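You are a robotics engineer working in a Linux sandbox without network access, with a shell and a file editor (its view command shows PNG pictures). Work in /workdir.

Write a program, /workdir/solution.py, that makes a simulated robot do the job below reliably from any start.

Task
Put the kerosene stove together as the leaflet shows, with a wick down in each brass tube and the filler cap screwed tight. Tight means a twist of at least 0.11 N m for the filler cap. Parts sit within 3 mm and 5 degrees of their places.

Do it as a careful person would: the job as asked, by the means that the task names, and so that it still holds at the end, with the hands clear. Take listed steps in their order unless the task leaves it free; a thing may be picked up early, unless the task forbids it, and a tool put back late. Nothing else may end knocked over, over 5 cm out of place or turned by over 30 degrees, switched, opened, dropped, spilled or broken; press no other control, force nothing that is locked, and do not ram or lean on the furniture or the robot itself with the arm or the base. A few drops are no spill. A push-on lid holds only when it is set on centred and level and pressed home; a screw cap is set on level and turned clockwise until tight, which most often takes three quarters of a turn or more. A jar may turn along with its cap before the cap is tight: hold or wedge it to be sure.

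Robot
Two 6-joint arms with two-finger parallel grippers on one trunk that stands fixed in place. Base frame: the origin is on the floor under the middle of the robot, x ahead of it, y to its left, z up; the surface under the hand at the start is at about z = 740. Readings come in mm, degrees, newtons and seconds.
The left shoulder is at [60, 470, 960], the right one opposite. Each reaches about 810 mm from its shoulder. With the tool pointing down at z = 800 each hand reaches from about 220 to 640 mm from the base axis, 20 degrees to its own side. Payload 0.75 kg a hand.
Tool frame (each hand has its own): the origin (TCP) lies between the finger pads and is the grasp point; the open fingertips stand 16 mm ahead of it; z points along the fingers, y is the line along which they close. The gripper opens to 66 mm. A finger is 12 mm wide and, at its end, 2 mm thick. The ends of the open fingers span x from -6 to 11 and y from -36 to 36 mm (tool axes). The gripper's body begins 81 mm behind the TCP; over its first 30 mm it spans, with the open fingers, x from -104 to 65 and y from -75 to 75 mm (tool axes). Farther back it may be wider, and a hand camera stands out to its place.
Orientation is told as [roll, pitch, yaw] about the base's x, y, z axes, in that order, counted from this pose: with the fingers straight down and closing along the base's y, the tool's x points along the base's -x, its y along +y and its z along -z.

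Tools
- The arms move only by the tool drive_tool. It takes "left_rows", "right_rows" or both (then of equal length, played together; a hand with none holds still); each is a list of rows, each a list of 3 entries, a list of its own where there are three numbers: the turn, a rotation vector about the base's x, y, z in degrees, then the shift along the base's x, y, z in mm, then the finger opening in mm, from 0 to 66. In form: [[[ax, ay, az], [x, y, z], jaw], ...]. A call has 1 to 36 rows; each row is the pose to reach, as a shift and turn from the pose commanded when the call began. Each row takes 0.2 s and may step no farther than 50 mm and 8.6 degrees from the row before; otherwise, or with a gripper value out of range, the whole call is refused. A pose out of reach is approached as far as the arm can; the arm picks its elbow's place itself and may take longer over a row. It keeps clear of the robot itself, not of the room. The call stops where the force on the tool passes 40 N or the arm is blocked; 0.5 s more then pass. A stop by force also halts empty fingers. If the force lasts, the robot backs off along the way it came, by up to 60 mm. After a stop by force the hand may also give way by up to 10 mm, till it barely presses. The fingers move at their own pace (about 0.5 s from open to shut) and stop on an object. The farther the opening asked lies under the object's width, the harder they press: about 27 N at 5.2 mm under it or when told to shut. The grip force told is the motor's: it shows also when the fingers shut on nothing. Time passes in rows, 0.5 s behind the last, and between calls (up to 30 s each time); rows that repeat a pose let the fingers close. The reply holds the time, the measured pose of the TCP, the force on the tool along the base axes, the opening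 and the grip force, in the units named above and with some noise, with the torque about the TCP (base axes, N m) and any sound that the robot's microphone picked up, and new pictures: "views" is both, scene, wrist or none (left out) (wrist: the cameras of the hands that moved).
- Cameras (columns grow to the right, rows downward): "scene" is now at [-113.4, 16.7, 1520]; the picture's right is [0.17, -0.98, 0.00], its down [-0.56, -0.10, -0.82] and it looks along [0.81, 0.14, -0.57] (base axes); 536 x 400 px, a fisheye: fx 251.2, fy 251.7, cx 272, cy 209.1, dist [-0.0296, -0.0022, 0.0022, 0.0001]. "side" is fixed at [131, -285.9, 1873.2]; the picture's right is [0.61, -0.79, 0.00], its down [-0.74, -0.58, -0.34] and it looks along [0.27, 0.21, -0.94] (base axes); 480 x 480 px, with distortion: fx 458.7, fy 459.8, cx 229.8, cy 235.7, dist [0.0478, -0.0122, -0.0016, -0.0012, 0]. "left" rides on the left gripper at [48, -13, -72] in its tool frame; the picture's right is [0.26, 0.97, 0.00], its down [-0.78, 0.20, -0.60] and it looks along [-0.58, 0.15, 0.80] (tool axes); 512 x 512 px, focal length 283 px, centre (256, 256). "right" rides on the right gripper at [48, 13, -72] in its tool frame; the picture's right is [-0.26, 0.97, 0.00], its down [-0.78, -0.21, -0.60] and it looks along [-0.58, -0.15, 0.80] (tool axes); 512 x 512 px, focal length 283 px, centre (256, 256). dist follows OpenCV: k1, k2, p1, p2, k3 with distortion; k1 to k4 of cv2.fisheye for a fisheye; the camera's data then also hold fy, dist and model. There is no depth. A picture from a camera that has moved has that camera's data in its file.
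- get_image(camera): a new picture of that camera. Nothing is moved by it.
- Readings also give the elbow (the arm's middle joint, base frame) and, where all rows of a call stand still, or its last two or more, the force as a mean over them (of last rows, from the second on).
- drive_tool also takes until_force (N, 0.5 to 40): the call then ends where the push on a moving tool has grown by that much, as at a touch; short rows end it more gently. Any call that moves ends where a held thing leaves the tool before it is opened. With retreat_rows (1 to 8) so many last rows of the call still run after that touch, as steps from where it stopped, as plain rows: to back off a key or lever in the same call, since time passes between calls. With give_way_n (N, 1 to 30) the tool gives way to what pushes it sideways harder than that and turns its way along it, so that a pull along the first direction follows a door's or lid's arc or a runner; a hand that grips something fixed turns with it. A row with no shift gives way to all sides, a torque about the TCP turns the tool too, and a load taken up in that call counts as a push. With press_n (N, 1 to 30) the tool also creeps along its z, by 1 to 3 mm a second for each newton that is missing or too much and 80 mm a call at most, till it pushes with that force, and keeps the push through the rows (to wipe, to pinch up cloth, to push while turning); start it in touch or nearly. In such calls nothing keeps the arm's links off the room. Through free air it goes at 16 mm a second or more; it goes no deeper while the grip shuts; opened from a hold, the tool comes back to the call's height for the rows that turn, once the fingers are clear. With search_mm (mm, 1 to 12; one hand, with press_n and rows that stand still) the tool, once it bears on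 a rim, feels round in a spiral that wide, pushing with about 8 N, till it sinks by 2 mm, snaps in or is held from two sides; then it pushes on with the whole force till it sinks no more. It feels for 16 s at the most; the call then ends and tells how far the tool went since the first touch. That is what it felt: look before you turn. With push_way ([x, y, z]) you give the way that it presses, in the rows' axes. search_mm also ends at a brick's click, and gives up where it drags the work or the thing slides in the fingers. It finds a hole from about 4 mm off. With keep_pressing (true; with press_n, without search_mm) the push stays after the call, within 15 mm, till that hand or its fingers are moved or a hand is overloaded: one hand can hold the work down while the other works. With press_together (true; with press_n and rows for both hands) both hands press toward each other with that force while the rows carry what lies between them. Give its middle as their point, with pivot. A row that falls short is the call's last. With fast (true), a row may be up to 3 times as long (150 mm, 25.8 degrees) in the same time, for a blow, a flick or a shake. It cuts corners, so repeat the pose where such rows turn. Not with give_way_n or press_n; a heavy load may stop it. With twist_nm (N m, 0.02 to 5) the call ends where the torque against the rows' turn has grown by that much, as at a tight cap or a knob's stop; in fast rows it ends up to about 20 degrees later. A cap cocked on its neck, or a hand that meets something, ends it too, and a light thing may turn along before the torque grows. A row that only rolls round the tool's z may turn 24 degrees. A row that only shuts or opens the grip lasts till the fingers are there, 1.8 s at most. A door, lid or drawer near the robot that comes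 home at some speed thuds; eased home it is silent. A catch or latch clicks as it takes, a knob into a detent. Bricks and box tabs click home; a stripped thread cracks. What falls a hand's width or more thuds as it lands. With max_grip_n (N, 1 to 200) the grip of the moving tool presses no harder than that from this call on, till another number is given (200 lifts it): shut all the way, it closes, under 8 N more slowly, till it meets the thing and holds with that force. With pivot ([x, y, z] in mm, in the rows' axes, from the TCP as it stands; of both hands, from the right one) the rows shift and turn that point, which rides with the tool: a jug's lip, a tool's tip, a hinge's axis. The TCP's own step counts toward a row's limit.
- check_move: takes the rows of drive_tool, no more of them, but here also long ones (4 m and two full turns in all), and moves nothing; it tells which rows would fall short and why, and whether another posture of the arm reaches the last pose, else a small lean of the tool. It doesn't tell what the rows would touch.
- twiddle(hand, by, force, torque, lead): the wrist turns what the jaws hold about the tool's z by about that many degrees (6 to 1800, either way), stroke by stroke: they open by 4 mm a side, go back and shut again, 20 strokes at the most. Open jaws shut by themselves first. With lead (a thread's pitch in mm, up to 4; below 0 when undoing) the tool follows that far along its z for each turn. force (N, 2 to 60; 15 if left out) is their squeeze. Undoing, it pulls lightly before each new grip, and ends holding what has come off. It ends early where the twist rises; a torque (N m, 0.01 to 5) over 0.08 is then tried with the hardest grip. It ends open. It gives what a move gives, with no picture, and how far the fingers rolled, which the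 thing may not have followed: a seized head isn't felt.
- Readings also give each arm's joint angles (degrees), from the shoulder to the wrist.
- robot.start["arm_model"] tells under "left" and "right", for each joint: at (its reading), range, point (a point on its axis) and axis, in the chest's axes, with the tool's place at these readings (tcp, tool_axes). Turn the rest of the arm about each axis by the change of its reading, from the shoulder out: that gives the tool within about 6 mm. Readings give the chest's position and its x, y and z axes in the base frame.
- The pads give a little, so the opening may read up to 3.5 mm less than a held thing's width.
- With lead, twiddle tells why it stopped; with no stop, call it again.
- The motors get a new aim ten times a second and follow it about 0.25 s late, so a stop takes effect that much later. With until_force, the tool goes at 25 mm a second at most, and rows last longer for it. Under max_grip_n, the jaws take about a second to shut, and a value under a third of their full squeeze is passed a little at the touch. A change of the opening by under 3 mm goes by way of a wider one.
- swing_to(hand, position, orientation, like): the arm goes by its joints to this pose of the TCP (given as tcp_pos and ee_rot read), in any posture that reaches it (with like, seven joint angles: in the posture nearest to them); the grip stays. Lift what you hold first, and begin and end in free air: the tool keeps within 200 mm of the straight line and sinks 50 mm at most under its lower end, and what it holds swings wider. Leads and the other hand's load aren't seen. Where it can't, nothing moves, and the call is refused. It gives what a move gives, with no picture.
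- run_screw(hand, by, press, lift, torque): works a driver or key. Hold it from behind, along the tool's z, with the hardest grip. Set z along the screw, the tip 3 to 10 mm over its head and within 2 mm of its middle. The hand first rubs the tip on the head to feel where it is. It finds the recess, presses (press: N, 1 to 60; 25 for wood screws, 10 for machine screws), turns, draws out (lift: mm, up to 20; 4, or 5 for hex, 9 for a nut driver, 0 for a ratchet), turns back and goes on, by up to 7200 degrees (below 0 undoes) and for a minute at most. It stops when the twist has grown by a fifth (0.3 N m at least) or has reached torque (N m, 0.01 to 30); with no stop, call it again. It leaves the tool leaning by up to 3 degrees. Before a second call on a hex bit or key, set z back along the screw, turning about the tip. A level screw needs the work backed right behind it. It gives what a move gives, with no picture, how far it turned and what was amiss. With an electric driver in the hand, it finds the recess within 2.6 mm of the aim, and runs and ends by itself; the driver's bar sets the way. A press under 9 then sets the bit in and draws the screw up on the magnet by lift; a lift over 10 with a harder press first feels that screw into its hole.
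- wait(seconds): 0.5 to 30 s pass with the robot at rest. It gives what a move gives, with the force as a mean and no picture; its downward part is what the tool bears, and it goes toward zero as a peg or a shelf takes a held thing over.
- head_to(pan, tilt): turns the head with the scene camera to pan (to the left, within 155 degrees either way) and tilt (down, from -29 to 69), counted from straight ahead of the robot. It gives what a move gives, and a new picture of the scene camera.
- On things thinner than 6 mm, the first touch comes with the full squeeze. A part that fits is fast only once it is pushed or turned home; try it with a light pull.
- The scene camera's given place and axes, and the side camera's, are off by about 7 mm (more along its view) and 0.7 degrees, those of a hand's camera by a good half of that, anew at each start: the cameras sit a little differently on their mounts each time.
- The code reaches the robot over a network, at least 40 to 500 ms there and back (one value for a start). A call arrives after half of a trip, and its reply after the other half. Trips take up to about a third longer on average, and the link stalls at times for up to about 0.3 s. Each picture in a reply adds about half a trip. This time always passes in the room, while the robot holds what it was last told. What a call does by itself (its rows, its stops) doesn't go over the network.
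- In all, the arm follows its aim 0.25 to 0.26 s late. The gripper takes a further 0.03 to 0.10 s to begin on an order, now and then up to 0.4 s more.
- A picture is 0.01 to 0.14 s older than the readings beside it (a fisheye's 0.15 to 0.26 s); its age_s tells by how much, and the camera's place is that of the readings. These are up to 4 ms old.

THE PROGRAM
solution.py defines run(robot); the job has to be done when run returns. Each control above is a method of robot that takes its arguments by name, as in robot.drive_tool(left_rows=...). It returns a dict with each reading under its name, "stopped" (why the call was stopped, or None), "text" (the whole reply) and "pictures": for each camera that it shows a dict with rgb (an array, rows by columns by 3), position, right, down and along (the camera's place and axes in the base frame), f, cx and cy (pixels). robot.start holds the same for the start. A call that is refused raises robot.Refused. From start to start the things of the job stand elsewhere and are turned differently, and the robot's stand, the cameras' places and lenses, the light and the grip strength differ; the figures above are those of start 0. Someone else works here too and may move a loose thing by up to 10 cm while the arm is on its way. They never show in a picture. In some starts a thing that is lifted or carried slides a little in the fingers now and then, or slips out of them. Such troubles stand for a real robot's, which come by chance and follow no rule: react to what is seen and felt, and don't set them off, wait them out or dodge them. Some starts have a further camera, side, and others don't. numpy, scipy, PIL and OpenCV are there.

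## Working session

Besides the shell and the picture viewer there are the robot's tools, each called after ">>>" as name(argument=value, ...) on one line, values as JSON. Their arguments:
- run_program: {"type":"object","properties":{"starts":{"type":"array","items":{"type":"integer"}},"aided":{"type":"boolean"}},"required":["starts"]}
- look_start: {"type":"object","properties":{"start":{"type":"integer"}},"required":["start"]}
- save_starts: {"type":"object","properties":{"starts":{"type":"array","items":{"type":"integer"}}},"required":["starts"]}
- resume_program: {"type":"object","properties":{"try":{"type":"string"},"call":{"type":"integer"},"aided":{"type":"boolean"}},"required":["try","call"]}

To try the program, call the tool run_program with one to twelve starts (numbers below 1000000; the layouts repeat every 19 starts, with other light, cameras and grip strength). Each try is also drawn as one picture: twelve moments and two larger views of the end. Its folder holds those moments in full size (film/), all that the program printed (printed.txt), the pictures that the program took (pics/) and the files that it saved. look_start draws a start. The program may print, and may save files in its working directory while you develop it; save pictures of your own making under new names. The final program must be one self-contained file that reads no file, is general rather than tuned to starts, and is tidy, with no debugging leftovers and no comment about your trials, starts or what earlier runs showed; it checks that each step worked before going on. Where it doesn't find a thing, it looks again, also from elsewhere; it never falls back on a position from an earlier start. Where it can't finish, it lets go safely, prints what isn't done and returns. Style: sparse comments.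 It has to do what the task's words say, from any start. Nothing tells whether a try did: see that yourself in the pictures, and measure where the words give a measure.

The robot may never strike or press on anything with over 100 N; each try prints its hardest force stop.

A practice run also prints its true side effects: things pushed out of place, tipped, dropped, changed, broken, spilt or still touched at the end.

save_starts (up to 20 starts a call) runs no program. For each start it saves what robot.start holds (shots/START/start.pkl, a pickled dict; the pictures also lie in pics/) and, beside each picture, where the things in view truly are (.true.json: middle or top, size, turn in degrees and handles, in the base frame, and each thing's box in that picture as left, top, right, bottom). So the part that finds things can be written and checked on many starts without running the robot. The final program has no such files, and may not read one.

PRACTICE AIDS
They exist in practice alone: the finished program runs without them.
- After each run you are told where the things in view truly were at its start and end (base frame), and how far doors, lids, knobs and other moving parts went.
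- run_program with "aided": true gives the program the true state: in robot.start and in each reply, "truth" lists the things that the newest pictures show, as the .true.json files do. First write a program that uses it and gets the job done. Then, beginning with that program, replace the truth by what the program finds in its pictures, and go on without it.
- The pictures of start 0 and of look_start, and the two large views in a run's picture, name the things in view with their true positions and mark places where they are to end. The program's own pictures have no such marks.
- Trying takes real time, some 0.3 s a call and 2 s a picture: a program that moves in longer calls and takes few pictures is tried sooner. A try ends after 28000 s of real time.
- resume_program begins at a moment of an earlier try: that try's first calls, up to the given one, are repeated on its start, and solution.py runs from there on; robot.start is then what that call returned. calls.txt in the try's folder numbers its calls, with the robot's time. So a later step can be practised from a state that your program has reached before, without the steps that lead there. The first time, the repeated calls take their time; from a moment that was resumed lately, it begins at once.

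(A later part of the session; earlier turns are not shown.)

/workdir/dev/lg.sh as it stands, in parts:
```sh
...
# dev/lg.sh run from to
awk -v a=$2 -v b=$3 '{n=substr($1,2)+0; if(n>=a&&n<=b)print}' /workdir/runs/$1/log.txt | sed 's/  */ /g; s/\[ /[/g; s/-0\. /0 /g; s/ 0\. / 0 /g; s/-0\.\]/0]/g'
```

```bash
cd /workdir; for s in 3 12 10 0 4 6 9 26 1 2 5 8; do echo == $s; grep EXP runs/022_start$s/log.txt | sed 's/filler cap/cap/; s/  */ /g' | cut -c1-330; done
```

```text
== 3
[110] EXP cap right t1 d541 1 0 k0 (0.5 -0.2 z7.4 F -1 -0 -2)(0.3 -0.4 z-1.8 F 2 0 1)(-0.0 0.5 z-6.0 F 2 0 5) tank [543.6 -97.3]
[122] EXP cap right t2 d539 0 0 k0 (1.0 -0.4 z7.4 F 1 0 -1)(-0.0 -0.2 z-1.5 F 2 -0 -0)(0.0 0.4 z-6.2 F 3 1 5) tank [542.3 -98.2]
[131] EXP cap right t2 d539 -1 0 k2 (-1.3 -0.1 z6.6 F -5 1 -1)(-1.5 0.6 z-1.2 F 1 0 1)(-2.2 1.5 z-2.6 F 5 1 5) W(-1.7 2.0 z-3.8 F 3 0 4) W(-1.2 1.4 z-5.9 F 1 1 2) tank [541. -98.7]
[142] EXP cap right t9 d536 2 0 k0 (2.2 -0.0 z6.9 F 3 0 -1)(1.0 -0.3 z-1.7 F -1 0 1)(0.3 0.6 z-7.0 F -2 0 3) tank [541. -98.8]
[160] EXP cap right t10 d545 0 1.5 k5 (-1.4 1.5 z7.8 F 0 1 -0)(-0.4 1.2 z-1.3 F 1 -0 1)(-2.7 1.5 z-1.7 F 2 0 5) W(-2.4 1.8 z-2.1 F 1 1 6) W(-1.9 2.0 z-2.0 F 2 -1 4) W(-2.7 2.3 z-2.3 F -2 1 6) W(-2.8 2.3 z-2.3 F -2 -0 6) W(-5.1 2.2 z-2.4 F 4 -0 0) tank [ 549.2 -101.3]
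[171] EXP cap right t17 d534 0 -1.5 k0 (-1.8 -2.4 z8.7 F -1 0 -3)(-0.2 -0.3 z-3.0 F -1 0 2)(-0.2 0.2 z-7.1 F 2 1 6) tank [539.2 -98.9]
[184] EXP cap right t17 d533 1 0 k0 (-1.5 -0.4 z12.8 F -5 0 -1)(1.3 0.4 z-1.7 F 2 -0 0)(-0.0 0.7 z-6.6 F -1 1 4) tank [537.5 -99.3]
[223] EXP wick right t35 d633 1 0 k0 (1.1 0.0 z6.3 F -2 0 -0)(0.4 0.5 z-2.5 F 0 -0 1)(0.5 0.3 z-14.1 F 0 0 -0) tank [537.6 -99.9]
[232] EXP wick right t36 d636 0 0 k0 (-0.5 0.2 z7.2 F -4 0 -1)(-1.2 0.2 z-2.3 F 1 1 4)(-2.1 0.6 z-11.8 F -2 1 1) tank [ 537.7 -100. ]
[241] EXP wick right t36 d636 -1 0 k1 (-0.8 -0.2 z6.6 F 1 0 -1)(-2.3 0.6 z-0.7 F 2 1 5)(-4.8 0.5 z-2.2 F 4 -1 8) W(-2.2 0.5 z-12.9 F -1 -1 0) tank [ 537.7 -100. ]
[249] EXP wick right t37 d632 2 0 k0 (2.0 -0.1 z7.3 F -5 -0 -0)(1.4 -0.6 z-2.8 F 0 0 1)(0.4 0.3 z-12.0 F -1 0 2) tank [ 536.7 -100.3]
[259] EXP wick right t37 d632 1 1.5 k0 (1.5 0.6 z7.8 F 2 0 -0)(1.2 2.0 z-2.4 F 0 -0 1)(0.5 0.2 z-16.0 F -3 -0 0) tank [ 536.7 -100.4]
[268] EXP wick right t37 d634 1 -1.5 k0 (0.5 -1.5 z8.0 F -1 0 -1)(-0.1 -1.6 z-1.0 F 2 1 2)(-1.0 1.2 z-13.0 F -1 0 -0) tank [ 536.7 -100.4]
[278] EXP wick right t37 d633 0 1.5 k0 (-0.2 1.6 z8.1 F 2 -1 0)(0.8 0.5 z-4.2 F 1 1 1)(0.3 0.9 z-13.7 F -1 -0 1) tank [ 536.8 -100.5]
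[286] EXP wick right t38 d633 0 -1.5 k1 (0.2 -1.5 z7.0 F 3 -0 1)(-0.4 -1.7 z-0.4 F 1 1 2)(-2.5 0.7 z-3.0 F 8 1 9) W(-0.4 0.3 z-12.8 F -2 1 0) tank [ 536.8 -100.5]
[297] EXP wick right t39 d636 -2 0 k2 (-2.4 0.1 z7.4 F 4 -0 1)(-2.9 0.2 z-0.7 F 3 0 5)(-7.0 0.6 z-1.1 F 5 -0 9) W(-3.8 0.7 z-6.7 F -2 1 2) W(-3.7 1.1 z-10.0 F -1 0 1) tank [ 536.5 -100.5]
[309] EXP wick right t45 d628 3 0 k0 (1.2 -0.4 z8.6 F -1 1 1)(2.1 -0.2 z-1.2 F -3 0 2)(0.9 0.6 z-10.9 F -0 0 0) tank [ 534.5 -102. ]
[318] EXP wick right t44 d629 0.5 0 k0 (0.2 0.1 z6.7 F 0 0 0)(0.1 0.3 z-2.0 F -0 0 1)(-0.2 0.7 z-12.5 F -0 0 1) tank [ 534.4 -102.2]
[325] EXP wick right t44 d630 -0.5 0 k0 (-0.7 0.5 z7.3 F 2 1 0)(-0.5 1.3 z-2.6 F 1 0 1)(-1.3 0.4 z-12.5 F 0 -0 1) tank [ 534.3 -102.1]
[336] EXP wick right t47 d628 1.5 0 k0 (1.6 0.7 z6.6 F -3 0 0)(1.7 0.8 z-3.2 F 3 0 2)(0.5 0.7 z-14.7 F -2 -1 1) tank [ 534.3 -102.1]
[345] EXP wick right t48 d629 0 0 k0 (-0.3 0.2 z7.7 F 1 -1 -1)(-0.1 0.6 z-1.9 F -1 -0 2)(-0.6 0.6 z-12.8 F -1 -0 0) tank [ 534.3 -102.4]
[353] EXP wick right t48 d628 1 0 k0 (1.0 0.3 z6.3 F -4 0 -1)(1.2 -0.2 z-2.8 F 2 0 1)(0.4 0.8 z-12.1 F -0 -0 -1) tank [ 533.8 -102.7]
== 12
[68] EXP cap left t11 d579 1 0 k0 (1.0 -0.3 z7.4 F 3 -0 -2)(1.5 0.1 z-1.5 F 1 0 -1)(0.6 0.3 z-6.2 F -2 2 7) tank [507.8 21.6]
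[82] EXP cap left t12 d575 0 0 k1 (0.4 0.3 z7.0 F 1 -0 -0)(0.3 -0.4 z-0.4 F 3 -1 1)(-0.0 -0.4 z-1.9 F 7 0 4) W(0.7 0.2 z-5.3 F 1 0 1) tank [507. 23.9]
[96] EXP cap left t12 d572 -1 0 k3 (0.3 0.5 z6.4 F 4 -1 0)(-2.1 0.1 z-0.2 F -0 0 4)(-3.7 -0.4 z-1.0 F -1 1 10) W(-3.9 -0.4 z-1.0 F 0 0 6) W(-2.1 -0.6 z-1.7 F -1 0 7) W(-0.2 0.0 z-5.1 F 4 1 -0) tank [505.4 25.8]
[104] EXP cap left t13 d570 2 0 k1 (1.7 0.0 z6.9 F -6 -0 -2)(1.6 -0.5 z0.2 F 3 -1 -0)(-0.6 -0.2 z-3.4 F 1 0 1) W(0.9 0.2 z-6.6 F -3 -0 3) tank [505.4 25.8]
[116] EXP cap left t12 d568 0 1.5 k1 (-0.0 1.0 z7.6 F 5 0 -1)(0.5 1.6 z-1.4 F 3 0 -0)(-0.8 0.2 z-2.6 F 3 0 8) W(-0.4 0.1 z-5.7 F 0 0 4) tank [503.5 27.7]
[127] EXP cap left t13 d568 0 -1.5 k2 (0.0 -1.5 z7.3 F -6 -0 -0)(0.6 -2.1 z-1.3 F 4 0 1)(-3.0 -1.5 z-1.9 F 2 -0 5) W(-1.5 -1.2 z-4.1 F 3 1 2) W(-0.4 -0.2 z-5.5 F 1 1 -0) tank [503.5 27.9]
[138] EXP cap left t20 d564 1 0 k1 (1.6 0.9 z6.6 F 3 -0 -0)(-0.3 0.6 z0.5 F 0 1 -1)(-0.5 0.8 z-2.6 F 4 0 4) W(0.9 0.3 z-6.7 F 1 0 1) tank [503.3 28.3]
[171] EXP wick left t25 d603 1 0 k0 (1.1 -0.1 z6.9 F -1 0 0)(-0.4 -0.2 z-1.0 F 1 -0 0)(0.1 -0.6 z-13.7 F 2 0 1) tank [503. 28.3]
[184] EXP wick left t25 d604 0 0 k0 (-1.2 -0.8 z7.9 F -2 -0 -1)(-1.2 -0.3 z-2.0 F -0 1 1)(-0.9 0.3 z-11.2 F 1 -1 1) tank [503.2 28.5]
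[194] EXP wick left t23 d604 -1 0 k0 (-1.1 -1.1 z6.4 F -4 1 -0)(-1.3 0.1 z-0.8 F -0 1 1)(-1.5 0.1 z-12.0 F -1 -0 1) tank [503.1 28.5]
[204] EXP wick left t24 d602 2 0 k0 (2.3 -0.2 z6.2 F -0 -0 -1)(1.4 -0.3 z-0.8 F 2 0 1)(-0.5 -0.5 z-10.7 F 0 -0 1) tank [502.8 28.7]
[212] EXP wick left t24 d602 1 1.5 k0 (1.1 1.1 z6.0 F -5 0 -0)(0.0 1.7 z-1.7 F -2 -1 1)(-0.2 0.4 z-11.2 F -1 0 0) tank [502.8 28.7]
[221] EXP wick left t24 d602 1 -1.5 k0 (1.2 -1.2 z6.5 F -4 0 0)(1.2 -1.1 z-2.3 F 3 1 0)(-0.5 -0.6 z-10.5 F 2 0 1) tank [502.7 28.8]
[229] EXP wick left t24 d603 0 1.5 k0 (0.1 1.4 z7.0 F 2 0 1)(-0.7 1.2 z-3.0 F -2 0 0)(-0.6 0.1 z-11.5 F 1 -1 1) tank [502.7 28.8]
[239] EXP wick left t24 d603 0 -1.5 k0 (0.9 -0.9 z7.6 F 4 -0 -1)(0.6 -0.9 z-2.3 F 3 -0 -0)(-0.6 -0.7 z-11.3 F 1 0 1) tank [502.7 28.8]
[247] EXP wick left t24 d605 -2 0 k1 (-1.5 -0.2 z6.9 F 4 -0 -0)(-2.1 0.0 z-2.2 F 3 -2 1)(-5.3 -0.3 z-3.6 F 4 -0 6) W(-2.7 -0.2 z-13.1 F -1 -0 -0) tank [502.6 28.8]
[256] EXP wick left t27 d602 3 0 k0 (3.6 0.4 z6.1 F 0 1 0)(1.7 -0.6 z-1.5 F -1 0 2)(0.2 0.2 z-10.3 F -2 0 0) tank [502. 29.4]
[263] EXP wick left t27 d602 0.5 0 k0 (0.1 -0.4 z7.9 F -3 -0 -1)(0.2 -0.4 z-1.4 F 2 -0 2)(-0.4 -0.4 z-12.7 F -1 -1 1) tank [502. 29.5]
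[273] EXP wick left t27 d604 -0.5 0 k1 (0.1 -0.0 z7.0 F 0 0 -0)(-1.5 -0.2 z-0.5 F 1 -0 -0)(-4.5 -0.5 z-3.7 F 5 0 9) W(-2.6 0.2 z-12.0 F -2 -1 0) tank [501.9 29.5]
[283] EXP wick left t29 d601 1.5 0 k0 (-0.5 -0.4 z8.5 F -4 -0 -0)(0.9 -0.5 z-2.4 F -0 1 0)(-0.2 -0.5 z-11.1 F -1 0 2) tank [501.5 29.8]
[290] EXP wick left t29 d601 0 0 k0 (-0.4 0.3 z6.9 F -5 0 -0)(-0.9 -1.4 z-2.0 F -1 1 2)(-0.8 0.3 z-12.2 F -0 -0 1) tank [501.5 29.9]
[298] EXP wick left t30 d601 1 0 k0 (0.8 -0.1 z7.9 F -4 1 -0)(0.2 -0.4 z-3.5 F -2 -1 2)(-0.5 0.2 z-12.1 F 0 -1 2) tank [501.5 29.9]
== 10
[70] EXP cap left t31 d655 1 0 k1 (0.7 0.4 z7.0 F -6 0 -1)(1.3 1.1 z-2.1 F 4 -0 1)(-0.2 0.1 z-3.0 F 7 -0 4) W(1.3 -0.1 z-6.3 F -2 0 -3) tank [518.9 -73. ]
[82] EXP cap left t31 d654 0 0 k2 (2.6 -0.4 z3.5 F 0 -0 -1)(-1.4 -0.8 z-1.0 F 6 1 1)(-3.6 0.0 z-1.1 F 2 0 4) W(-4.2 0.1 z-1.4 F -2 -0 5) W(0.7 0.1 z-6.8 F -2 0 6) tank [518.2 -71.8]
[96] EXP cap left t30 d651 -1 0 k2 (-0.5 0.6 z7.4 F 5 1 -0)(-0.3 -0.5 z-1.4 F 5 0 0)(-1.3 -1.1 z-2.6 F 7 -0 7) W(-2.5 -1.3 z-3.8 F 1 -0 6) W(-0.5 -0.8 z-5.5 F 3 -1 0) tank [517.1 -69.7]
[108] EXP cap left t35 d650 2 0 k0 (1.7 0.5 z7.8 F 4 -0 -1)(1.5 0.9 z-1.7 F 3 -0 1)(0.4 -0.2 z-6.3 F -1 -0 0) tank [517.3 -69.7]
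[119] EXP cap left t35 d650 0 1.5 k1 (-1.4 1.3 z9.4 F 4 -1 0)(-1.0 0.9 z-1.1 F -0 0 1)(-1.8 -0.0 z-2.8 F 4 -1 3) W(-0.2 -0.0 z-5.6 F -0 -1 0) tank [517.2 -69.5]
[130] EXP cap left t39 d650 0 -1.5 k1 (0.4 -1.9 z7.0 F 1 1 -1)(-0.2 -1.6 z-0.7 F 3 0 1)(-1.1 -1.2 z-2.3 F 7 1 6) W(-0.2 -0.8 z-5.2 F 1 -0 1) tank [517.2 -69.6]
[140] EXP cap left t43 d648 1 0 k0 (1.9 0.1 z6.3 F 1 -0 -0)(1.3 -0.4 z-1.9 F 3 -0 0)(0.3 -0.1 z-6.8 F 1 -1 1) tank [516.9 -69.3]
[174] EXP wick right t35 d639 1 0 k0 (-1.0 -0.0 z9.0 F -3 -0 -1)(0.4 -0.3 z-1.5 F 1 -0 0)(0.4 1.0 z-11.9 F 1 0 1) tank [517.1 -69.3]
[184] EXP wick right t36 d640 0 0 k1 (-0.5 -0.3 z7.9 F -2 -0 0)(0.2 0.6 z-2.1 F -1 -0 1)(-2.7 0.3 z-2.8 F 4 -1 7) W(-1.0 0.7 z-9.3 F -1 0 1) tank [517.2 -69.6]
[196] EXP wick right t40 d644 -1 0 k5 (-1.1 -0.2 z6.1 F -4 0 -1)(-1.9 0.6 z-0.8 F -2 -1 1)(-4.8 0.5 z-2.0 F 3 -0 5) W(-5.3 0.4 z-2.1 F 1 -0 7) W(-5.1 0.4 z-2.1 F -2 -1 7) W(-4.9 0.3 z-2.1 F -1 1 8) W(-4.7 0.3 z-2.2 F -3 -1 6) W(-6.7 0.2 z-2.0 F 8 1 5) tank [516.7 -69.7]
[206] EXP wick right t38 d638 2 0 k0 (4.0 0.0 z5.8 F 6 -0 -1)(1.0 -0.1 z-1.2 F -0 -1 2)(0.0 1.0 z-10.7 F -1 1 0) tank [516.8 -69.6]
[214] EXP wick right t40 d638 1 1.5 k0 (1.2 1.0 z6.7 F 0 -1 -0)(0.2 2.0 z-1.7 F -2 -0 1)(-0.1 0.7 z-12.6 F -1 0 2) tank [516.7 -69.6]
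[220] EXP wick right t39 d637 1 -1.5 k0 (0.7 -1.6 z8.2 F 4 0 -1)(1.0 -0.9 z-2.2 F 1 1 1)(0.3 -0.1 z-12.0 F -0 1 0) tank [516.8 -69.7]
[230] EXP wick right t42 d636 0 1.5 k1 (0.5 1.5 z6.9 F -4 0 -0)(-0.5 1.7 z-1.9 F -2 -0 1)(-2.3 0.9 z-3.8 F 7 -1 7) W(-0.0 0.5 z-11.4 F -0 0 1) tank [516.7 -69.7]
[241] EXP wick right t41 d637 0 -1.5 k0 (-1.5 -1.8 z8.2 F -3 0 0)(-0.2 -1.4 z-1.3 F 0 -0 2)(-0.7 0.2 z-13.1 F -0 1 1) tank [516.6 -69.8]
[257] EXP wick right t44 d645 -2 0 k5 (-3.1 -0.9 z8.1 F -1 -1 -0)(-3.8 0.3 z0.5 F 1 0 4)(-7.0 -0.0 z0.5 F 5 1 8) W(-7.3 0.0 z0.4 F 2 -1 9) W(-7.4 0.1 z0.6 F -0 -0 8) W(-7.3 0.0 z0.5 F 1 0 8) W(-7.2 0.1 z0.5 F -3 -1 8) W(-9.6 -0.3 z0.5 F 5 -0 6) tank [516.6 -69.8]
[266] EXP wick right t43 d636 3 0 k0 (2.5 -0.0 z7.7 F 4 0 -0)(1.5 0.1 z-0.8 F 1 0 2)(0.0 0.5 z-9.9 F -4 0 3) tank [516.6 -69.8]
[275] EXP wick right t43 d636 0.5 0 k0 (0.7 -0.4 z7.0 F -2 -1 -0)(0.4 0.7 z-2.7 F -1 -1 1)(0.7 0.1 z-13.5 F 1 -0 1) tank [516.5 -69.7]
[283] EXP wick right t43 d637 -0.5 0 k2 (-0.5 -0.5 z7.7 F 5 -1 -1)(-1.2 0.3 z-1.5 F -1 0 1)(-3.4 0.6 z-2.7 F 6 1 9) W(-3.6 0.7 z-3.0 F 3 -1 9) W(-0.5 0.7 z-10.7 F -1 -0 1) tank [516.5 -69.7]
[292] EXP wick right t44 d636 1.5 0 k0 (1.3 -0.3 z7.4 F 4 -1 -0)(1.0 0.4 z-1.7 F -0 -1 0)(-0.1 0.4 z-11.5 F -0 1 2) tank [516.2 -70.1]
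[301] EXP wick right t44 d636 0 0 k0 (-0.4 -0.5 z8.1 F -2 -0 -0)(-0.4 0.7 z-3.1 F -1 -0 0)(-0.6 1.1 z-13.8 F 0 -1 1) tank [516.1 -70.2]
[312] EXP wick right t44 d636 1 0 k0 (0.9 -0.5 z7.1 F -2 0 -1)(0.7 1.0 z-2.3 F -2 -0 2)(-0.7 0.3 z-12.1 F -2 -1 2) tank [516. -70.2]
== 0
[73] EXP cap right t10 d466 1 0 k0 (0.9 -0.0 z7.0 F 3 -1 -0)(0.9 -0.4 z-3.2 F -0 -0 0)(0.5 -0.4 z-5.4 F 5 -0 10) tank [ 484.8 -138.3]
[84] EXP cap right t9 d465 0 0 k5 (0.4 0.2 z7.0 F -1 -1 -2)(-0.4 -0.0 z-1.9 F 1 -1 3)(-0.7 0.2 z-4.8 F 6 -1 7) W(-0.7 0.2 z-4.9 F 4 -1 8) W(-0.7 0.2 z-4.9 F 4 -1 8) W(-0.8 0.0 z-4.9 F 3 -0 7) W(-0.6 0.0 z-4.9 F -2 -1 -0) W(-0.8 0.2 z-5.0 F 10 -1 7) tank [ 483.1 -139.9]
[96] EXP cap right t13 d466 -1 0 k5 (-1.2 -0.3 z6.8 F -3 -0 -2)(-1.6 -0.2 z-1.2 F 1 -1 3)(-2.3 -0.0 z-3.1 F 4 -0 8) W(-2.3 0.1 z-3.5 F 1 0 9) W(-2.4 0.4 z-4.4 F 1 -2 9) W(-2.2 0.2 z-4.6 F -0 0 6) W(-2.2 0.3 z-4.6 F 0 -0 9) W(-2.5 0.3 z-4.4 F 8 -1 6) tank [ 483. -139.8]
[103] EXP cap right t24 d461 2 0 k0 (1.9 -0.2 z6.8 F -3 -1 -2)(1.6 -0.4 z-2.0 F 0 0 1)(0.9 -1.0 z-6.2 F 3 -1 6) tank [ 483. -139.9]
[114] EXP cap right t24 d457 0 1.5 k0 (-0.7 1.6 z7.0 F -1 1 -1)(0.1 1.6 z-1.5 F 2 -0 3)(0.3 0.5 z-6.0 F 5 -1 10) tank [ 480.4 -142.6]
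[124] EXP cap right t25 d455 0 -1.5 k0 (0.4 -1.5 z7.4 F 1 1 0)(-0.7 -1.1 z-1.3 F 1 1 4)(-0.1 -0.7 z-6.1 F 4 0 4) tank [ 478.3 -143.3]
[135] EXP cap right t25 d452 1 0 k0 (1.3 -0.3 z6.8 F -0 -1 -2)(0.9 -0.2 z-3.4 F 1 -0 0)(0.6 -0.2 z-6.1 F 5 -0 10) tank [ 477.1 -144.4]
[172] EXP wick right t33 d560 1 0 k5 (0.9 -0.4 z7.9 F 2 1 1)(-2.7 -0.4 z5.6 F 1 0 9)(-7.5 -0.5 z5.1 F 5 -1 14) W(-7.6 -0.4 z5.2 F -1 -0 12) W(-7.8 -0.4 z5.2 F -0 -1 12) W(-7.8 -0.5 z5.2 F 1 1 12) W(-7.7 -0.4 z5.2 F -1 -0 13) W(-9.8 -0.8 z5.0 F 5 0 12) tank [ 476.7 -145. ]
[188] EXP wick right t38 d557 0 0 k5 (0.2 -0.1 z7.0 F 1 1 1)(-2.6 0.0 z4.3 F 2 0 6)(-7.6 0.3 z4.0 F 5 -1 13) W(-8.0 0.2 z4.0 F 1 1 13) W(-7.9 0.4 z4.0 F -0 -1 11) W(-8.0 0.3 z4.0 F -1 0 12) W(-7.6 0.3 z4.1 F -3 -0 9) W(-10.3 0.4 z3.7 F 2 0 11) tank [ 476.8 -145.1]
[203] EXP wick right t44 d556 -1 0 k5 (0.8 -0.7 z2.2 F -2 0 1)(0.6 -0.5 z-1.3 F 7 -1 6)(-4.5 -0.3 z-3.4 F 11 -1 14) W(-4.1 -0.4 z-3.8 F 5 -1 13) W(-3.8 -0.3 z-4.2 F 5 -1 10) W(-3.7 0.1 z-4.8 F 6 1 10) W(-3.3 0.1 z-5.2 F 2 0 10) W(-4.9 0.3 z-5.5 F 10 -1 11) tank [ 476.7 -145.3]
[215] EXP wick right t46 d547 2 0 k0 (3.0 -0.8 z8.4 F -3 -0 -1)(0.9 0.2 z-2.1 F 1 -1 0)(-0.0 0.6 z-10.3 F 1 -1 10) tank [ 477.8 -145.5]
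[229] EXP wick right t51 d550 1 1.5 k5 (1.3 2.2 z6.6 F -0 -0 -0)(-2.1 3.1 z6.7 F 7 -1 12)(-6.7 -0.4 z0.7 F -2 -1 10) W(-6.2 -0.3 z0.6 F -7 -1 8) W(-6.3 -0.5 z0.5 F -7 -1 7) W(-6.5 -0.6 z0.6 F -5 -1 10) W(-5.9 -0.4 z0.9 F -6 -0 7) W(-6.9 -0.1 z0.8 F 3 -2 12) tank [ 477.7 -145.7]
[245] EXP wick right t54 d556 1 -1.5 k5 (0.6 -0.3 z9.4 F -2 0 -0)(-0.5 -1.3 z4.1 F 6 -1 8)(-5.7 -2.1 z1.4 F 7 -1 13) W(-5.8 -2.3 z1.5 F -1 -1 11) W(-5.7 -2.1 z1.3 F 1 -2 10) W(-5.7 -2.0 z1.5 F 0 0 10) W(-5.4 -2.2 z1.4 F -3 -2 9) W(-8.1 -2.2 z1.3 F 5 -0 9) tank [ 477.5 -146.5]
[265] EXP wick right t52 d550 0 1.5 k5 (0.1 2.2 z7.6 F -3 0 -1)(-2.9 3.5 z7.0 F 5 1 10)(-6.3 1.7 z-0.1 F 2 0 8) W(-6.8 1.8 z0.5 F -4 0 7) W(-6.5 1.5 z0.1 F -7 -1 7) W(-6.7 1.6 z0.2 F -4 0 8) W(-6.6 1.5 z0.1 F -6 -2 6) W(-8.0 1.7 z0.2 F 6 -1 10) tank [ 477.1 -147. ]
[286] EXP wick right t52 d548 0 -1.5 k5 (0.5 -1.1 z7.1 F 2 3 7)(-2.6 -1.5 z8.4 F 8 -1 16)(-5.6 -9.5 z-3.4 F 1 -2 13) W(-5.1 -9.5 z-3.6 F -3 -4 10) W(-5.2 -9.0 z-3.6 F -4 -3 11) W(-4.9 -9.0 z-3.8 F -4 -2 11) W(-4.5 -9.0 z-3.5 F -8 -1 10) W(-6.9 -10.0 z-6.6 F -1 -2 7) tank [ 477.1 -147.4]
[304] EXP wick right t53 d547 -2 0 k5 (-3.5 0.9 z9.2 F -6 2 8)(-4.5 -2.4 z-0.2 F -5 -1 5)(-8.0 -2.6 z-0.8 F 2 -1 12) W(-8.1 -2.5 z-0.9 F 2 -2 12) W(-7.9 -2.5 z-0.6 F -2 -2 11) W(-7.6 -2.1 z-0.6 F -3 1 10) W(-6.9 -2.3 z-0.6 F -4 -2 10) W(-9.2 -2.1 z-0.8 F 5 0 12) tank [ 476.3 -149.8]
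[346] EXP wick right t68 d475 1 0 k0 (4.7 3.0 z5.0 F 1 1 0)(1.9 2.1 z0.9 F 1 1 3)(0.0 6.9 z-7.3 F -3 3 3) tank [ 460.9 -181.7]
[364] EXP wick right t91 d477 0 0 k5 (1.0 -0.1 z6.7 F 1 -0 -0)(-0.4 -1.4 z-0.6 F 1 1 4)(-3.9 -0.4 z-1.5 F 1 1 9) W(-3.7 -0.3 z-1.6 F -4 -0 8) W(-3.6 -0.2 z-1.6 F -2 1 8) W(-3.2 0.1 z-1.5 F -1 1 8) W(-3.2 -0.0 z-1.6 F -4 1 7) W(-5.4 0.2 z-2.2 F 0 2 9) tank [ 461. -181.7]
[378] EXP wick right t90 d467 -1 0 k1 (-1.6 -0.0 z7.2 F 0 1 -0)(-0.5 -0.5 z-1.3 F 2 -0 1)(-1.6 -0.1 z-6.7 F 2 1 3) W(-0.9 -2.3 z-10.0 F -0 -0 0) tank [ 461.2 -181.3]
[394] EXP wick right t97 d465 2 0 k5 (3.3 0.5 z6.8 F 1 1 1)(1.8 0.3 z-1.1 F 2 1 2)(1.7 -1.0 z-2.9 F -0 0 2) W(2.7 1.4 z-2.3 F 1 0 1) W(1.6 1.2 z-0.9 F -1 0 2) W(2.6 -0.2 z-1.6 F 0 -0 1) W(2.9 -1.2 z-2.0 F -0 -1 1) W(0.5 2.2 z-3.1 F 3 0 2) tank [ 461.3 -181.2]
[412] EXP wick right t97 d466 1 1.5 k5 (2.1 0.2 z8.6 F 1 -1 3)(2.9 0.5 z3.3 F 3 -0 3)(-0.5 1.4 z1.2 F 2 0 8) W(-0.6 1.6 z0.8 F -2 0 7) W(-1.3 1.8 z0.9 F 0 0 7) W(-0.6 1.5 z1.2 F -1 1 7) W(0.5 1.9 z1.2 F -2 2 5) W(-2.2 2.0 z0.5 F 1 1 8) tank [ 461.1 -181.1]
[425] EXP wick right t95 d467 1 -1.5 k0 (2.5 -1.2 z4.4 F 0 -1 1)(3.3 -0.1 z-4.3 F 1 1 3)(1.4 2.5 z-12.1 F -2 1 3) tank [ 461.2 -181. ]
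[443] EXP wick right t114 d480 0 1.5 k5 (1.0 2.1 z2.4 F 1 0 2)(-1.3 1.5 z-4.9 F 3 0 6)(-2.6 1.5 z-5.8 F 4 0 13) W(-2.5 2.1 z-6.7 F 2 -0 12) W(-2.5 2.4 z-6.5 F 3 -1 12) W(-3.1 2.4 z-6.0 F -2 2 9) W(-2.3 2.2 z-6.3 F -3 1 10) W(-5.3 2.9 z-6.0 F 2 0 13) tank [ 461.2 -181. ]
== 4
[69] EXP cap left t31 d649 1 0 k0 (1.2 0.3 z8.2 F 6 1 0)(-0.5 -1.0 z-2.1 F -2 -0 0)(-0.1 -0.2 z-6.3 F 2 1 0) tank [522.6 -46.8]
[79] EXP cap left t31 d645 0 0 k0 (0.4 0.2 z6.7 F -7 -1 -2)(0.7 0.7 z-2.4 F 5 1 1)(0.1 -0.1 z-6.5 F 6 1 5) tank [521.1 -45. ]
[86] EXP cap left t31 d643 -1 0 k1 (-0.9 -0.4 z7.8 F -5 -0 -2)(-1.3 0.0 z-1.5 F 4 1 1)(-2.0 0.5 z-2.6 F 3 1 6) W(-0.5 0.5 z-6.5 F 1 0 3) tank [520. -44.1]
[99] EXP cap left t31 d640 2 0 k0 (1.3 0.4 z8.3 F -8 -1 -2)(1.6 -0.9 z-1.1 F 1 2 1)(0.2 0.1 z-5.0 F -0 0 2) tank [520.2 -41.6]
[108] EXP cap left t30 d640 0 1.5 k0 (-0.2 1.2 z6.6 F 1 0 0)(0.6 1.0 z-2.1 F 4 0 0)(-0.9 0.1 z-6.8 F 8 -0 2) tank [519.9 -41.3]
[117] EXP cap left t29 d636 0 -1.5 k0 (0.2 -1.6 z8.2 F -6 -2 -0)(-0.6 -1.2 z-1.4 F 4 0 1)(-0.1 -0.0 z-6.8 F 3 0 2) tank [518.5 -39.5]
[126] EXP cap left t29 d633 1 0 k0 (0.8 -0.2 z6.1 F -7 -1 -1)(0.6 0.2 z-2.5 F 3 -0 1)(0.2 0.2 z-6.5 F 3 1 2) tank [517.1 -38. ]
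[163] EXP wick right t36 d615 1 0 k0 (-0.9 -0.6 z8.5 F -2 0 1)(0.4 -0.3 z-2.1 F -1 0 1)(1.2 0.7 z-13.4 F 2 1 1) tank [516.3 -37.3]
[178] EXP wick right t51 d626 0 0 k5 (-0.3 0.6 z7.4 F 3 0 1)(-1.6 0.5 z2.4 F 2 -2 6)(-4.1 0.8 z2.3 F 4 1 10) W(-4.7 0.9 z2.2 F 1 -0 11) W(-4.8 0.9 z2.2 F -0 -1 10) W(-4.3 0.6 z2.1 F 3 2 9) W(-4.5 0.7 z2.1 F -3 -0 10) W(-6.9 4.1 z-1.6 F 1 0 5) tank [516.6 -37.2]
[187] EXP wick right t66 d627 -1 0 k0 (-1.2 -0.3 z7.6 F -3 0 1)(-1.7 -0.1 z-0.3 F 1 0 3)(-2.3 6.4 z-9.0 F -1 1 2) tank [516.4 -37.1]
[215] EXP wick right t78 d621 1 0 k5 (1.4 0.2 z6.0 F -1 0 -1)(-0.2 0.8 z0.5 F 1 0 3)(-2.2 1.1 z-1.2 F 2 1 6) W(-2.0 -0.2 z-2.1 F -1 0 5) W(-1.9 -0.5 z-3.4 F -0 -1 5) W(-0.5 -1.3 z-4.7 F -2 0 4) W(-0.4 -1.1 z-5.1 F -2 -1 5) W(-2.4 -1.5 z-5.2 F 9 -0 7) tank [516.5 -37.2]
[223] EXP wick right t78 d620 0 0 k0 (-0.2 -0.0 z7.2 F -4 -1 -1)(0.4 0.2 z-3.4 F 3 1 1)(-0.9 1.1 z-9.8 F 3 1 2) tank [517.2 -36.7]
[230] EXP wick right t79 d620 -1 0 k0 (-1.4 -0.5 z7.2 F -2 -1 0)(-1.0 -0.2 z-1.7 F 1 0 0)(-1.3 -0.1 z-11.5 F 4 1 3) tank [517.3 -36.5]
[240] EXP wick right t80 d615 2 0 k0 (1.8 -0.1 z6.8 F -3 -0 -2)(1.1 0.4 z-0.1 F -1 0 0)(2.5 -0.0 z-12.8 F 2 0 1) tank [517.2 -36.7]
[248] EXP wick right t81 d617 1 1.5 k0 (1.1 0.8 z8.1 F 3 2 0)(0.3 2.2 z-2.5 F 4 1 2)(0.0 1.4 z-13.2 F -0 0 1) tank [517.2 -36.6]
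[256] EXP wick right t83 d614 1 -1.5 k0 (0.6 -1.1 z7.7 F -0 -0 -1)(1.3 -2.0 z-1.9 F 3 -0 1)(1.3 -1.0 z-14.0 F 3 2 2) tank [517.2 -36.7]
[264] EXP wick right t86 d614 0 1.5 k0 (-0.3 1.9 z7.8 F 2 1 1)(0.4 1.7 z-2.5 F 4 0 2)(-0.3 1.6 z-13.1 F 4 1 2) tank [517.5 -36.6]
[270] EXP wick right t81 d612 0 -1.5 k0 (0.5 -1.4 z6.8 F -0 0 -2)(-0.3 -1.8 z-3.6 F 3 1 1)(-1.0 -1.7 z-13.0 F 3 2 1) tank [517.5 -36.7]
[278] EXP wick right t88 d613 -2 0 k0 (-1.7 -0.3 z6.8 F 4 1 2)(-1.7 -0.2 z-2.4 F 3 1 2)(-1.7 0.6 z-15.7 F 2 1 1) tank [517.6 -36.6]
[284] EXP wick right t91 d605 3 0 k0 (2.7 0.1 z7.1 F 0 1 2)(2.9 0.5 z-3.8 F 1 1 1)(2.1 -2.1 z-13.4 F 1 -0 0) tank [517.6 -36.6]
[291] EXP wick right t86 d603 0.5 0 k0 (0.3 -0.1 z7.5 F -3 -1 -2)(1.1 -0.0 z-4.2 F 3 0 2)(1.8 0.4 z-15.3 F 3 0 1) tank [517.6 -36.6]
[299] EXP wick right t92 d604 -0.5 0 k0 (-0.7 0.1 z8.0 F 2 0 1)(-0.7 -0.1 z-2.6 F 2 -0 1)(-0.6 -1.0 z-14.0 F 3 1 1) tank [517.6 -36.6]
[321] EXP wick right t93 d594 1 0 k0 (1.2 -0.1 z7.0 F -0 0 -0)(0.8 -0.4 z-0.8 F 4 1 1)(1.0 0.4 z-12.3 F 3 1 1) tank [517.6 -36.7]
[327] EXP wick right t93 d595 0 0 k0 (-0.2 -0.3 z7.9 F -5 -2 -2)(0.1 -0.2 z-1.3 F 3 1 2)(0.0 0.1 z-13.1 F 5 1 2) tank [517.5 -36.7]
[334] EXP wick right t92 d596 -1 0 k0 (-1.6 0.1 z6.8 F 3 2 1)(-0.3 0.7 z-2.8 F 2 1 2)(-1.3 -0.3 z-13.3 F 2 -0 1) tank [517.4 -36.8]
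[344] EXP wick right t93 d593 2 0 k0 (2.0 -0.3 z7.1 F -5 -1 -2)(2.6 0.7 z-1.8 F 4 1 1)(2.4 0.7 z-13.2 F 2 1 2) tank [517.5 -36.8]
[351] EXP wick right t95 d593 1 1.5 k0 (0.7 1.7 z8.0 F 1 1 -1)(0.8 1.9 z-3.1 F 2 2 0)(1.3 1.2 z-12.5 F 3 1 1) tank [517.8 -36.7]
[357] EXP wick right t96 d594 1 -1.5 k0 (0.6 -1.5 z7.0 F -6 -2 -2)(-0.2 -1.6 z-3.1 F -1 -1 -0)(0.9 -1.5 z-12.9 F 1 0 0) tank [517.9 -36.7]
[363] EXP wick right t96 d592 0 1.5 k0 (-0.2 1.6 z7.6 F 3 1 1)(0.9 1.7 z-3.8 F 2 1 2)(1.9 2.4 z-13.7 F 3 1 2) tank [517.8 -36.8]
[372] EXP wick right t95 d593 0 -1.5 k0 (-0.2 -1.3 z7.8 F -3 -1 -3)(-0.3 -2.1 z-2.6 F 3 1 2)(0.7 -1.6 z-13.8 F 3 2 1) tank [517.9 -36.7]
[384] EXP wick right t95 d589 -2 0 k0 (-2.5 0.1 z6.9 F 2 1 2)(-0.8 0.1 z-3.5 F 2 1 1)(-0.7 0.1 z-14.5 F 3 2 1) tank [517.8 -36.8]
[391] EXP wick right t96 d591 3 0 k0 (3.1 0.4 z6.4 F 0 0 1)(2.7 0.1 z-1.6 F 3 2 2)(3.3 0.1 z-12.9 F 5 2 3) tank [517.8 -36.7]
[399] EXP wick right t98 d599 0.5 0 k0 (0.3 0.0 z7.9 F 2 -1 0)(0.4 0.1 z-2.0 F 5 2 2)(0.1 0.1 z-13.7 F 3 -0 2) tank [517.8 -36.8]
[411] EXP wick right t105 d596 -0.5 0 k5 (-0.3 0.0 z7.0 F 4 1 2)(-0.8 -0.0 z-2.7 F 1 1 1)(-1.5 -0.3 z-6.3 F 5 1 6) W(-1.7 -0.3 z-6.3 F -5 1 6) W(-1.9 -0.4 z-6.3 F -1 -1 8) W(-1.9 -0.5 z-6.3 F 1 3 6) W(-1.4 -0.5 z-6.3 F -7 -0 4) W(-2.9 -0.5 z-6.4 F 5 0 7) tank [517.9 -36.8]
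[426] EXP wick right t105 d600 1.5 0 k5 (0.7 -1.3 z7.9 F -1 -1 -3)(0.9 -1.1 z-2.3 F 5 -0 2)(0.9 -0.9 z-6.5 F 9 0 8) W(1.0 -0.9 z-6.5 F 2 -2 8) W(0.7 -1.0 z-6.3 F -0 -2 8) W(0.8 -0.9 z-6.6 F -4 -2 7) W(0.8 -1.0 z-6.5 F -6 -0 5) W(-2.2 -2.0 z-6.6 F 6 0 6) tank [517.9 -36.7]
== 6
[100] EXP cap right t2 d468 1 0 k0 (1.0 -0.0 z6.1 F 2 -0 0)(-0.3 -0.4 z-4.5 F -1 1 -0)(-0.2 0.1 z-5.7 F 3 -0 6) tank [ 515.8 -162.7]
[108] EXP cap right t2 d464 0 0 k0 (0.0 0.3 z7.4 F -2 -0 -1)(-0.3 0.2 z-1.6 F 1 0 2)(-0.2 0.2 z-5.7 F 3 0 8) tank [ 513.2 -164.4]
[115] EXP cap right t2 d461 -1 0 k0 (-1.3 -0.2 z7.4 F -4 1 -1)(-0.7 -0.3 z-1.3 F 2 -1 2)(-0.5 0.2 z-6.1 F 3 -1 6) tank [ 510.4 -166.4]
[121] EXP cap right t2 d457 2 0 k0 (2.2 -0.3 z6.6 F -5 -1 -2)(0.6 -0.1 z-2.1 F -0 -0 2)(-0.1 0.1 z-5.5 F 1 -1 5) tank [ 507.4 -168.2]
[129] EXP cap right t2 d453 0 1.5 k0 (-0.1 1.2 z6.5 F -4 1 -2)(-0.1 1.0 z-1.6 F 1 -1 2)(0.0 0.4 z-5.7 F 3 -1 4) tank [ 504.3 -170.2]
[140] EXP cap right t2 d451 0 -1.5 k1 (0.3 -1.6 z6.8 F -1 -1 -2)(-1.2 -1.0 z-1.0 F 2 1 3)(-2.2 0.5 z-3.2 F 2 1 7) W(-1.5 0.1 z-5.2 F -0 1 7) tank [ 501.7 -172.4]
[149] EXP cap right t4 d447 1 0 k2 (1.3 0.3 z6.9 F 2 0 0)(0.9 0.4 z-2.0 F -0 -1 7)(0.4 0.3 z-2.1 F 4 -1 10) W(1.2 0.2 z-4.6 F 2 1 8) W(1.2 0.1 z-5.3 F 2 0 5) tank [ 501.5 -172.5]
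== 9
[62] EXP cap left t20 d641 1 0 k0 (0.5 0.0 z6.0 F -6 0 -2)(0.2 -1.3 z-2.1 F 3 -0 0)(-0.6 -0.1 z-6.4 F 2 -0 5) tank [500.6 -88.8]
[71] EXP cap left t20 d637 0 0 k1 (-0.2 0.5 z6.2 F -6 1 -2)(0.3 -0.2 z-2.2 F 8 2 0)(-1.0 0.1 z-2.7 F 5 0 7) W(-0.1 0.4 z-6.4 F 2 0 -0) tank [499.1 -86.4]
== 26
[79] EXP cap right t0 d535 1 0 k0 (0.2 0.3 z6.8 F -1 0 -1)(1.2 0.2 z-2.7 F 3 -0 1)(0.2 -0.4 z-6.7 F 1 1 4) tank [540.3 -98.7]
[87] EXP cap right t0 d533 0 0 k0 (0.4 0.2 z6.5 F 1 0 -2)(-0.2 -0.2 z-1.6 F -1 -0 0)(0.5 0.2 z-5.8 F 4 1 2) tank [539.4 -99.5]
[97] EXP cap right t1 d534 -1 0 k3 (-0.7 0.1 z7.7 F 4 -0 -0)(-2.1 -0.4 z-0.1 F 2 0 -1)(-3.2 -0.2 z-1.6 F 1 1 7) W(-3.4 0.0 z-1.8 F 1 0 6) W(-0.4 0.5 z-4.1 F 2 -1 3) W(0.1 0.0 z-7.1 F -1 1 7) tank [539.3 -99.6]
== 1
[73] EXP cap left t30 d644 1 0 k0 (0.7 -0.1 z5.9 F -4 -1 -2)(1.5 -0.2 z-2.2 F 2 -0 0)(-0.2 -0.2 z-6.5 F 5 -0 1) tank [ 489. -102.2]
[87] EXP cap left t30 d640 0 0 k1 (2.4 0.1 z-3.3 F -8 0 -13)(-0.9 -2.6 z-2.7 F -10 -0 -11)(-1.3 -2.9 z-2.7 F 3 -0 -8) W(1.1 -2.5 z-6.6 F 4 1 -9) tank [ 488.1 -100. ]
[105] EXP cap left t32 d648 -1 0 k5 (-0.6 0.1 z1.0 F -15 -0 -15)(-3.3 -2.6 z1.1 F -5 -1 -12)(-4.9 -2.9 z2.4 F 1 -1 -11) W(-5.0 -2.8 z2.1 F -5 -1 -10) W(-4.1 -2.0 z1.6 F -9 -1 -10) W(-3.5 -1.8 z1.4 F -4 1 -12) W(-1.7 -1.4 z-1.2 F -3 -1 -11) W(-7.0 -1.0 z8.3 F 4 1 -11) tank [ 488.2 -100.7]
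== 2
[70] EXP cap left t20 d593 1 0 k0 (1.4 -0.0 z7.7 F 2 0 -2)(0.7 -0.4 z-2.6 F 2 -0 2)(-0.3 -0.4 z-6.5 F 4 -1 4) tank [495.2 -14.6]
[88] EXP cap left t19 d591 0 0 k5 (0.1 -0.2 z6.7 F 5 1 -0)(-0.8 -0.0 z0.3 F 4 -0 1)(-2.1 -0.5 z-0.2 F 6 0 5) W(-2.1 -0.5 z-0.7 F 1 -1 7) W(-1.8 0.1 z-1.7 F -1 -1 6) W(-1.2 0.1 z-2.2 F 1 1 2) W(-0.3 0.3 z-3.3 F 2 -0 1) W(-0.4 -0.4 z-6.1 F 6 -0 2) tank [493.9 -13.3]
[102] EXP cap left t18 d590 -1 0 k5 (-0.6 -0.0 z7.3 F -1 -0 -1)(-2.0 0.1 z1.7 F -0 0 0)(-2.5 0.2 z-0.7 F 6 -0 6) W(-2.6 0.4 z-1.9 F -0 -0 6) W(-2.2 0.4 z-2.2 F 2 0 6) W(-1.8 0.5 z-2.7 F 2 1 2) W(-1.5 0.5 z-3.0 F 1 0 6) W(-1.2 -0.2 z-5.8 F 10 -0 1) tank [493.1 -12.6]
[114] EXP cap left t20 d589 2 0 k1 (1.8 -0.5 z7.6 F -3 0 -1)(0.6 -0.1 z2.1 F -1 -0 1)(0.3 -0.4 z-3.9 F 2 1 1) W(0.5 0.1 z-6.8 F -3 -1 2) tank [493.1 -12.7]
== 5
[75] EXP cap right t21 d508 1 0 k0 (1.6 0.0 z5.7 F -2 -1 -1)(0.0 -0.6 z-2.0 F -2 -1 2)(0.1 -0.8 z-5.9 F 3 -1 7) tank [465.2 -75.2]
[86] EXP cap right t20 d504 0 0 k0 (-2.4 -0.5 z8.8 F -1 -1 -2)(-0.3 0.0 z-1.3 F 1 0 1)(0.2 -0.2 z-5.8 F 3 -0 4) tank [463.8 -76.9]
== 8
[68] EXP cap right t0 d548 1 0 k0 (1.3 0.2 z7.2 F 3 0 -1)(1.1 0.1 z-2.3 F 4 0 -0)(-0.1 0.0 z-7.0 F 4 0 1) tank [476.5 -24.1]
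[78] EXP cap right t0 d546 0 0 k0 (-0.4 0.1 z7.7 F -4 -0 -1)(0.6 -0.2 z-1.8 F 3 0 -0)(-0.7 0.4 z-6.5 F 5 -0 4) tank [475.1 -25.1]
```

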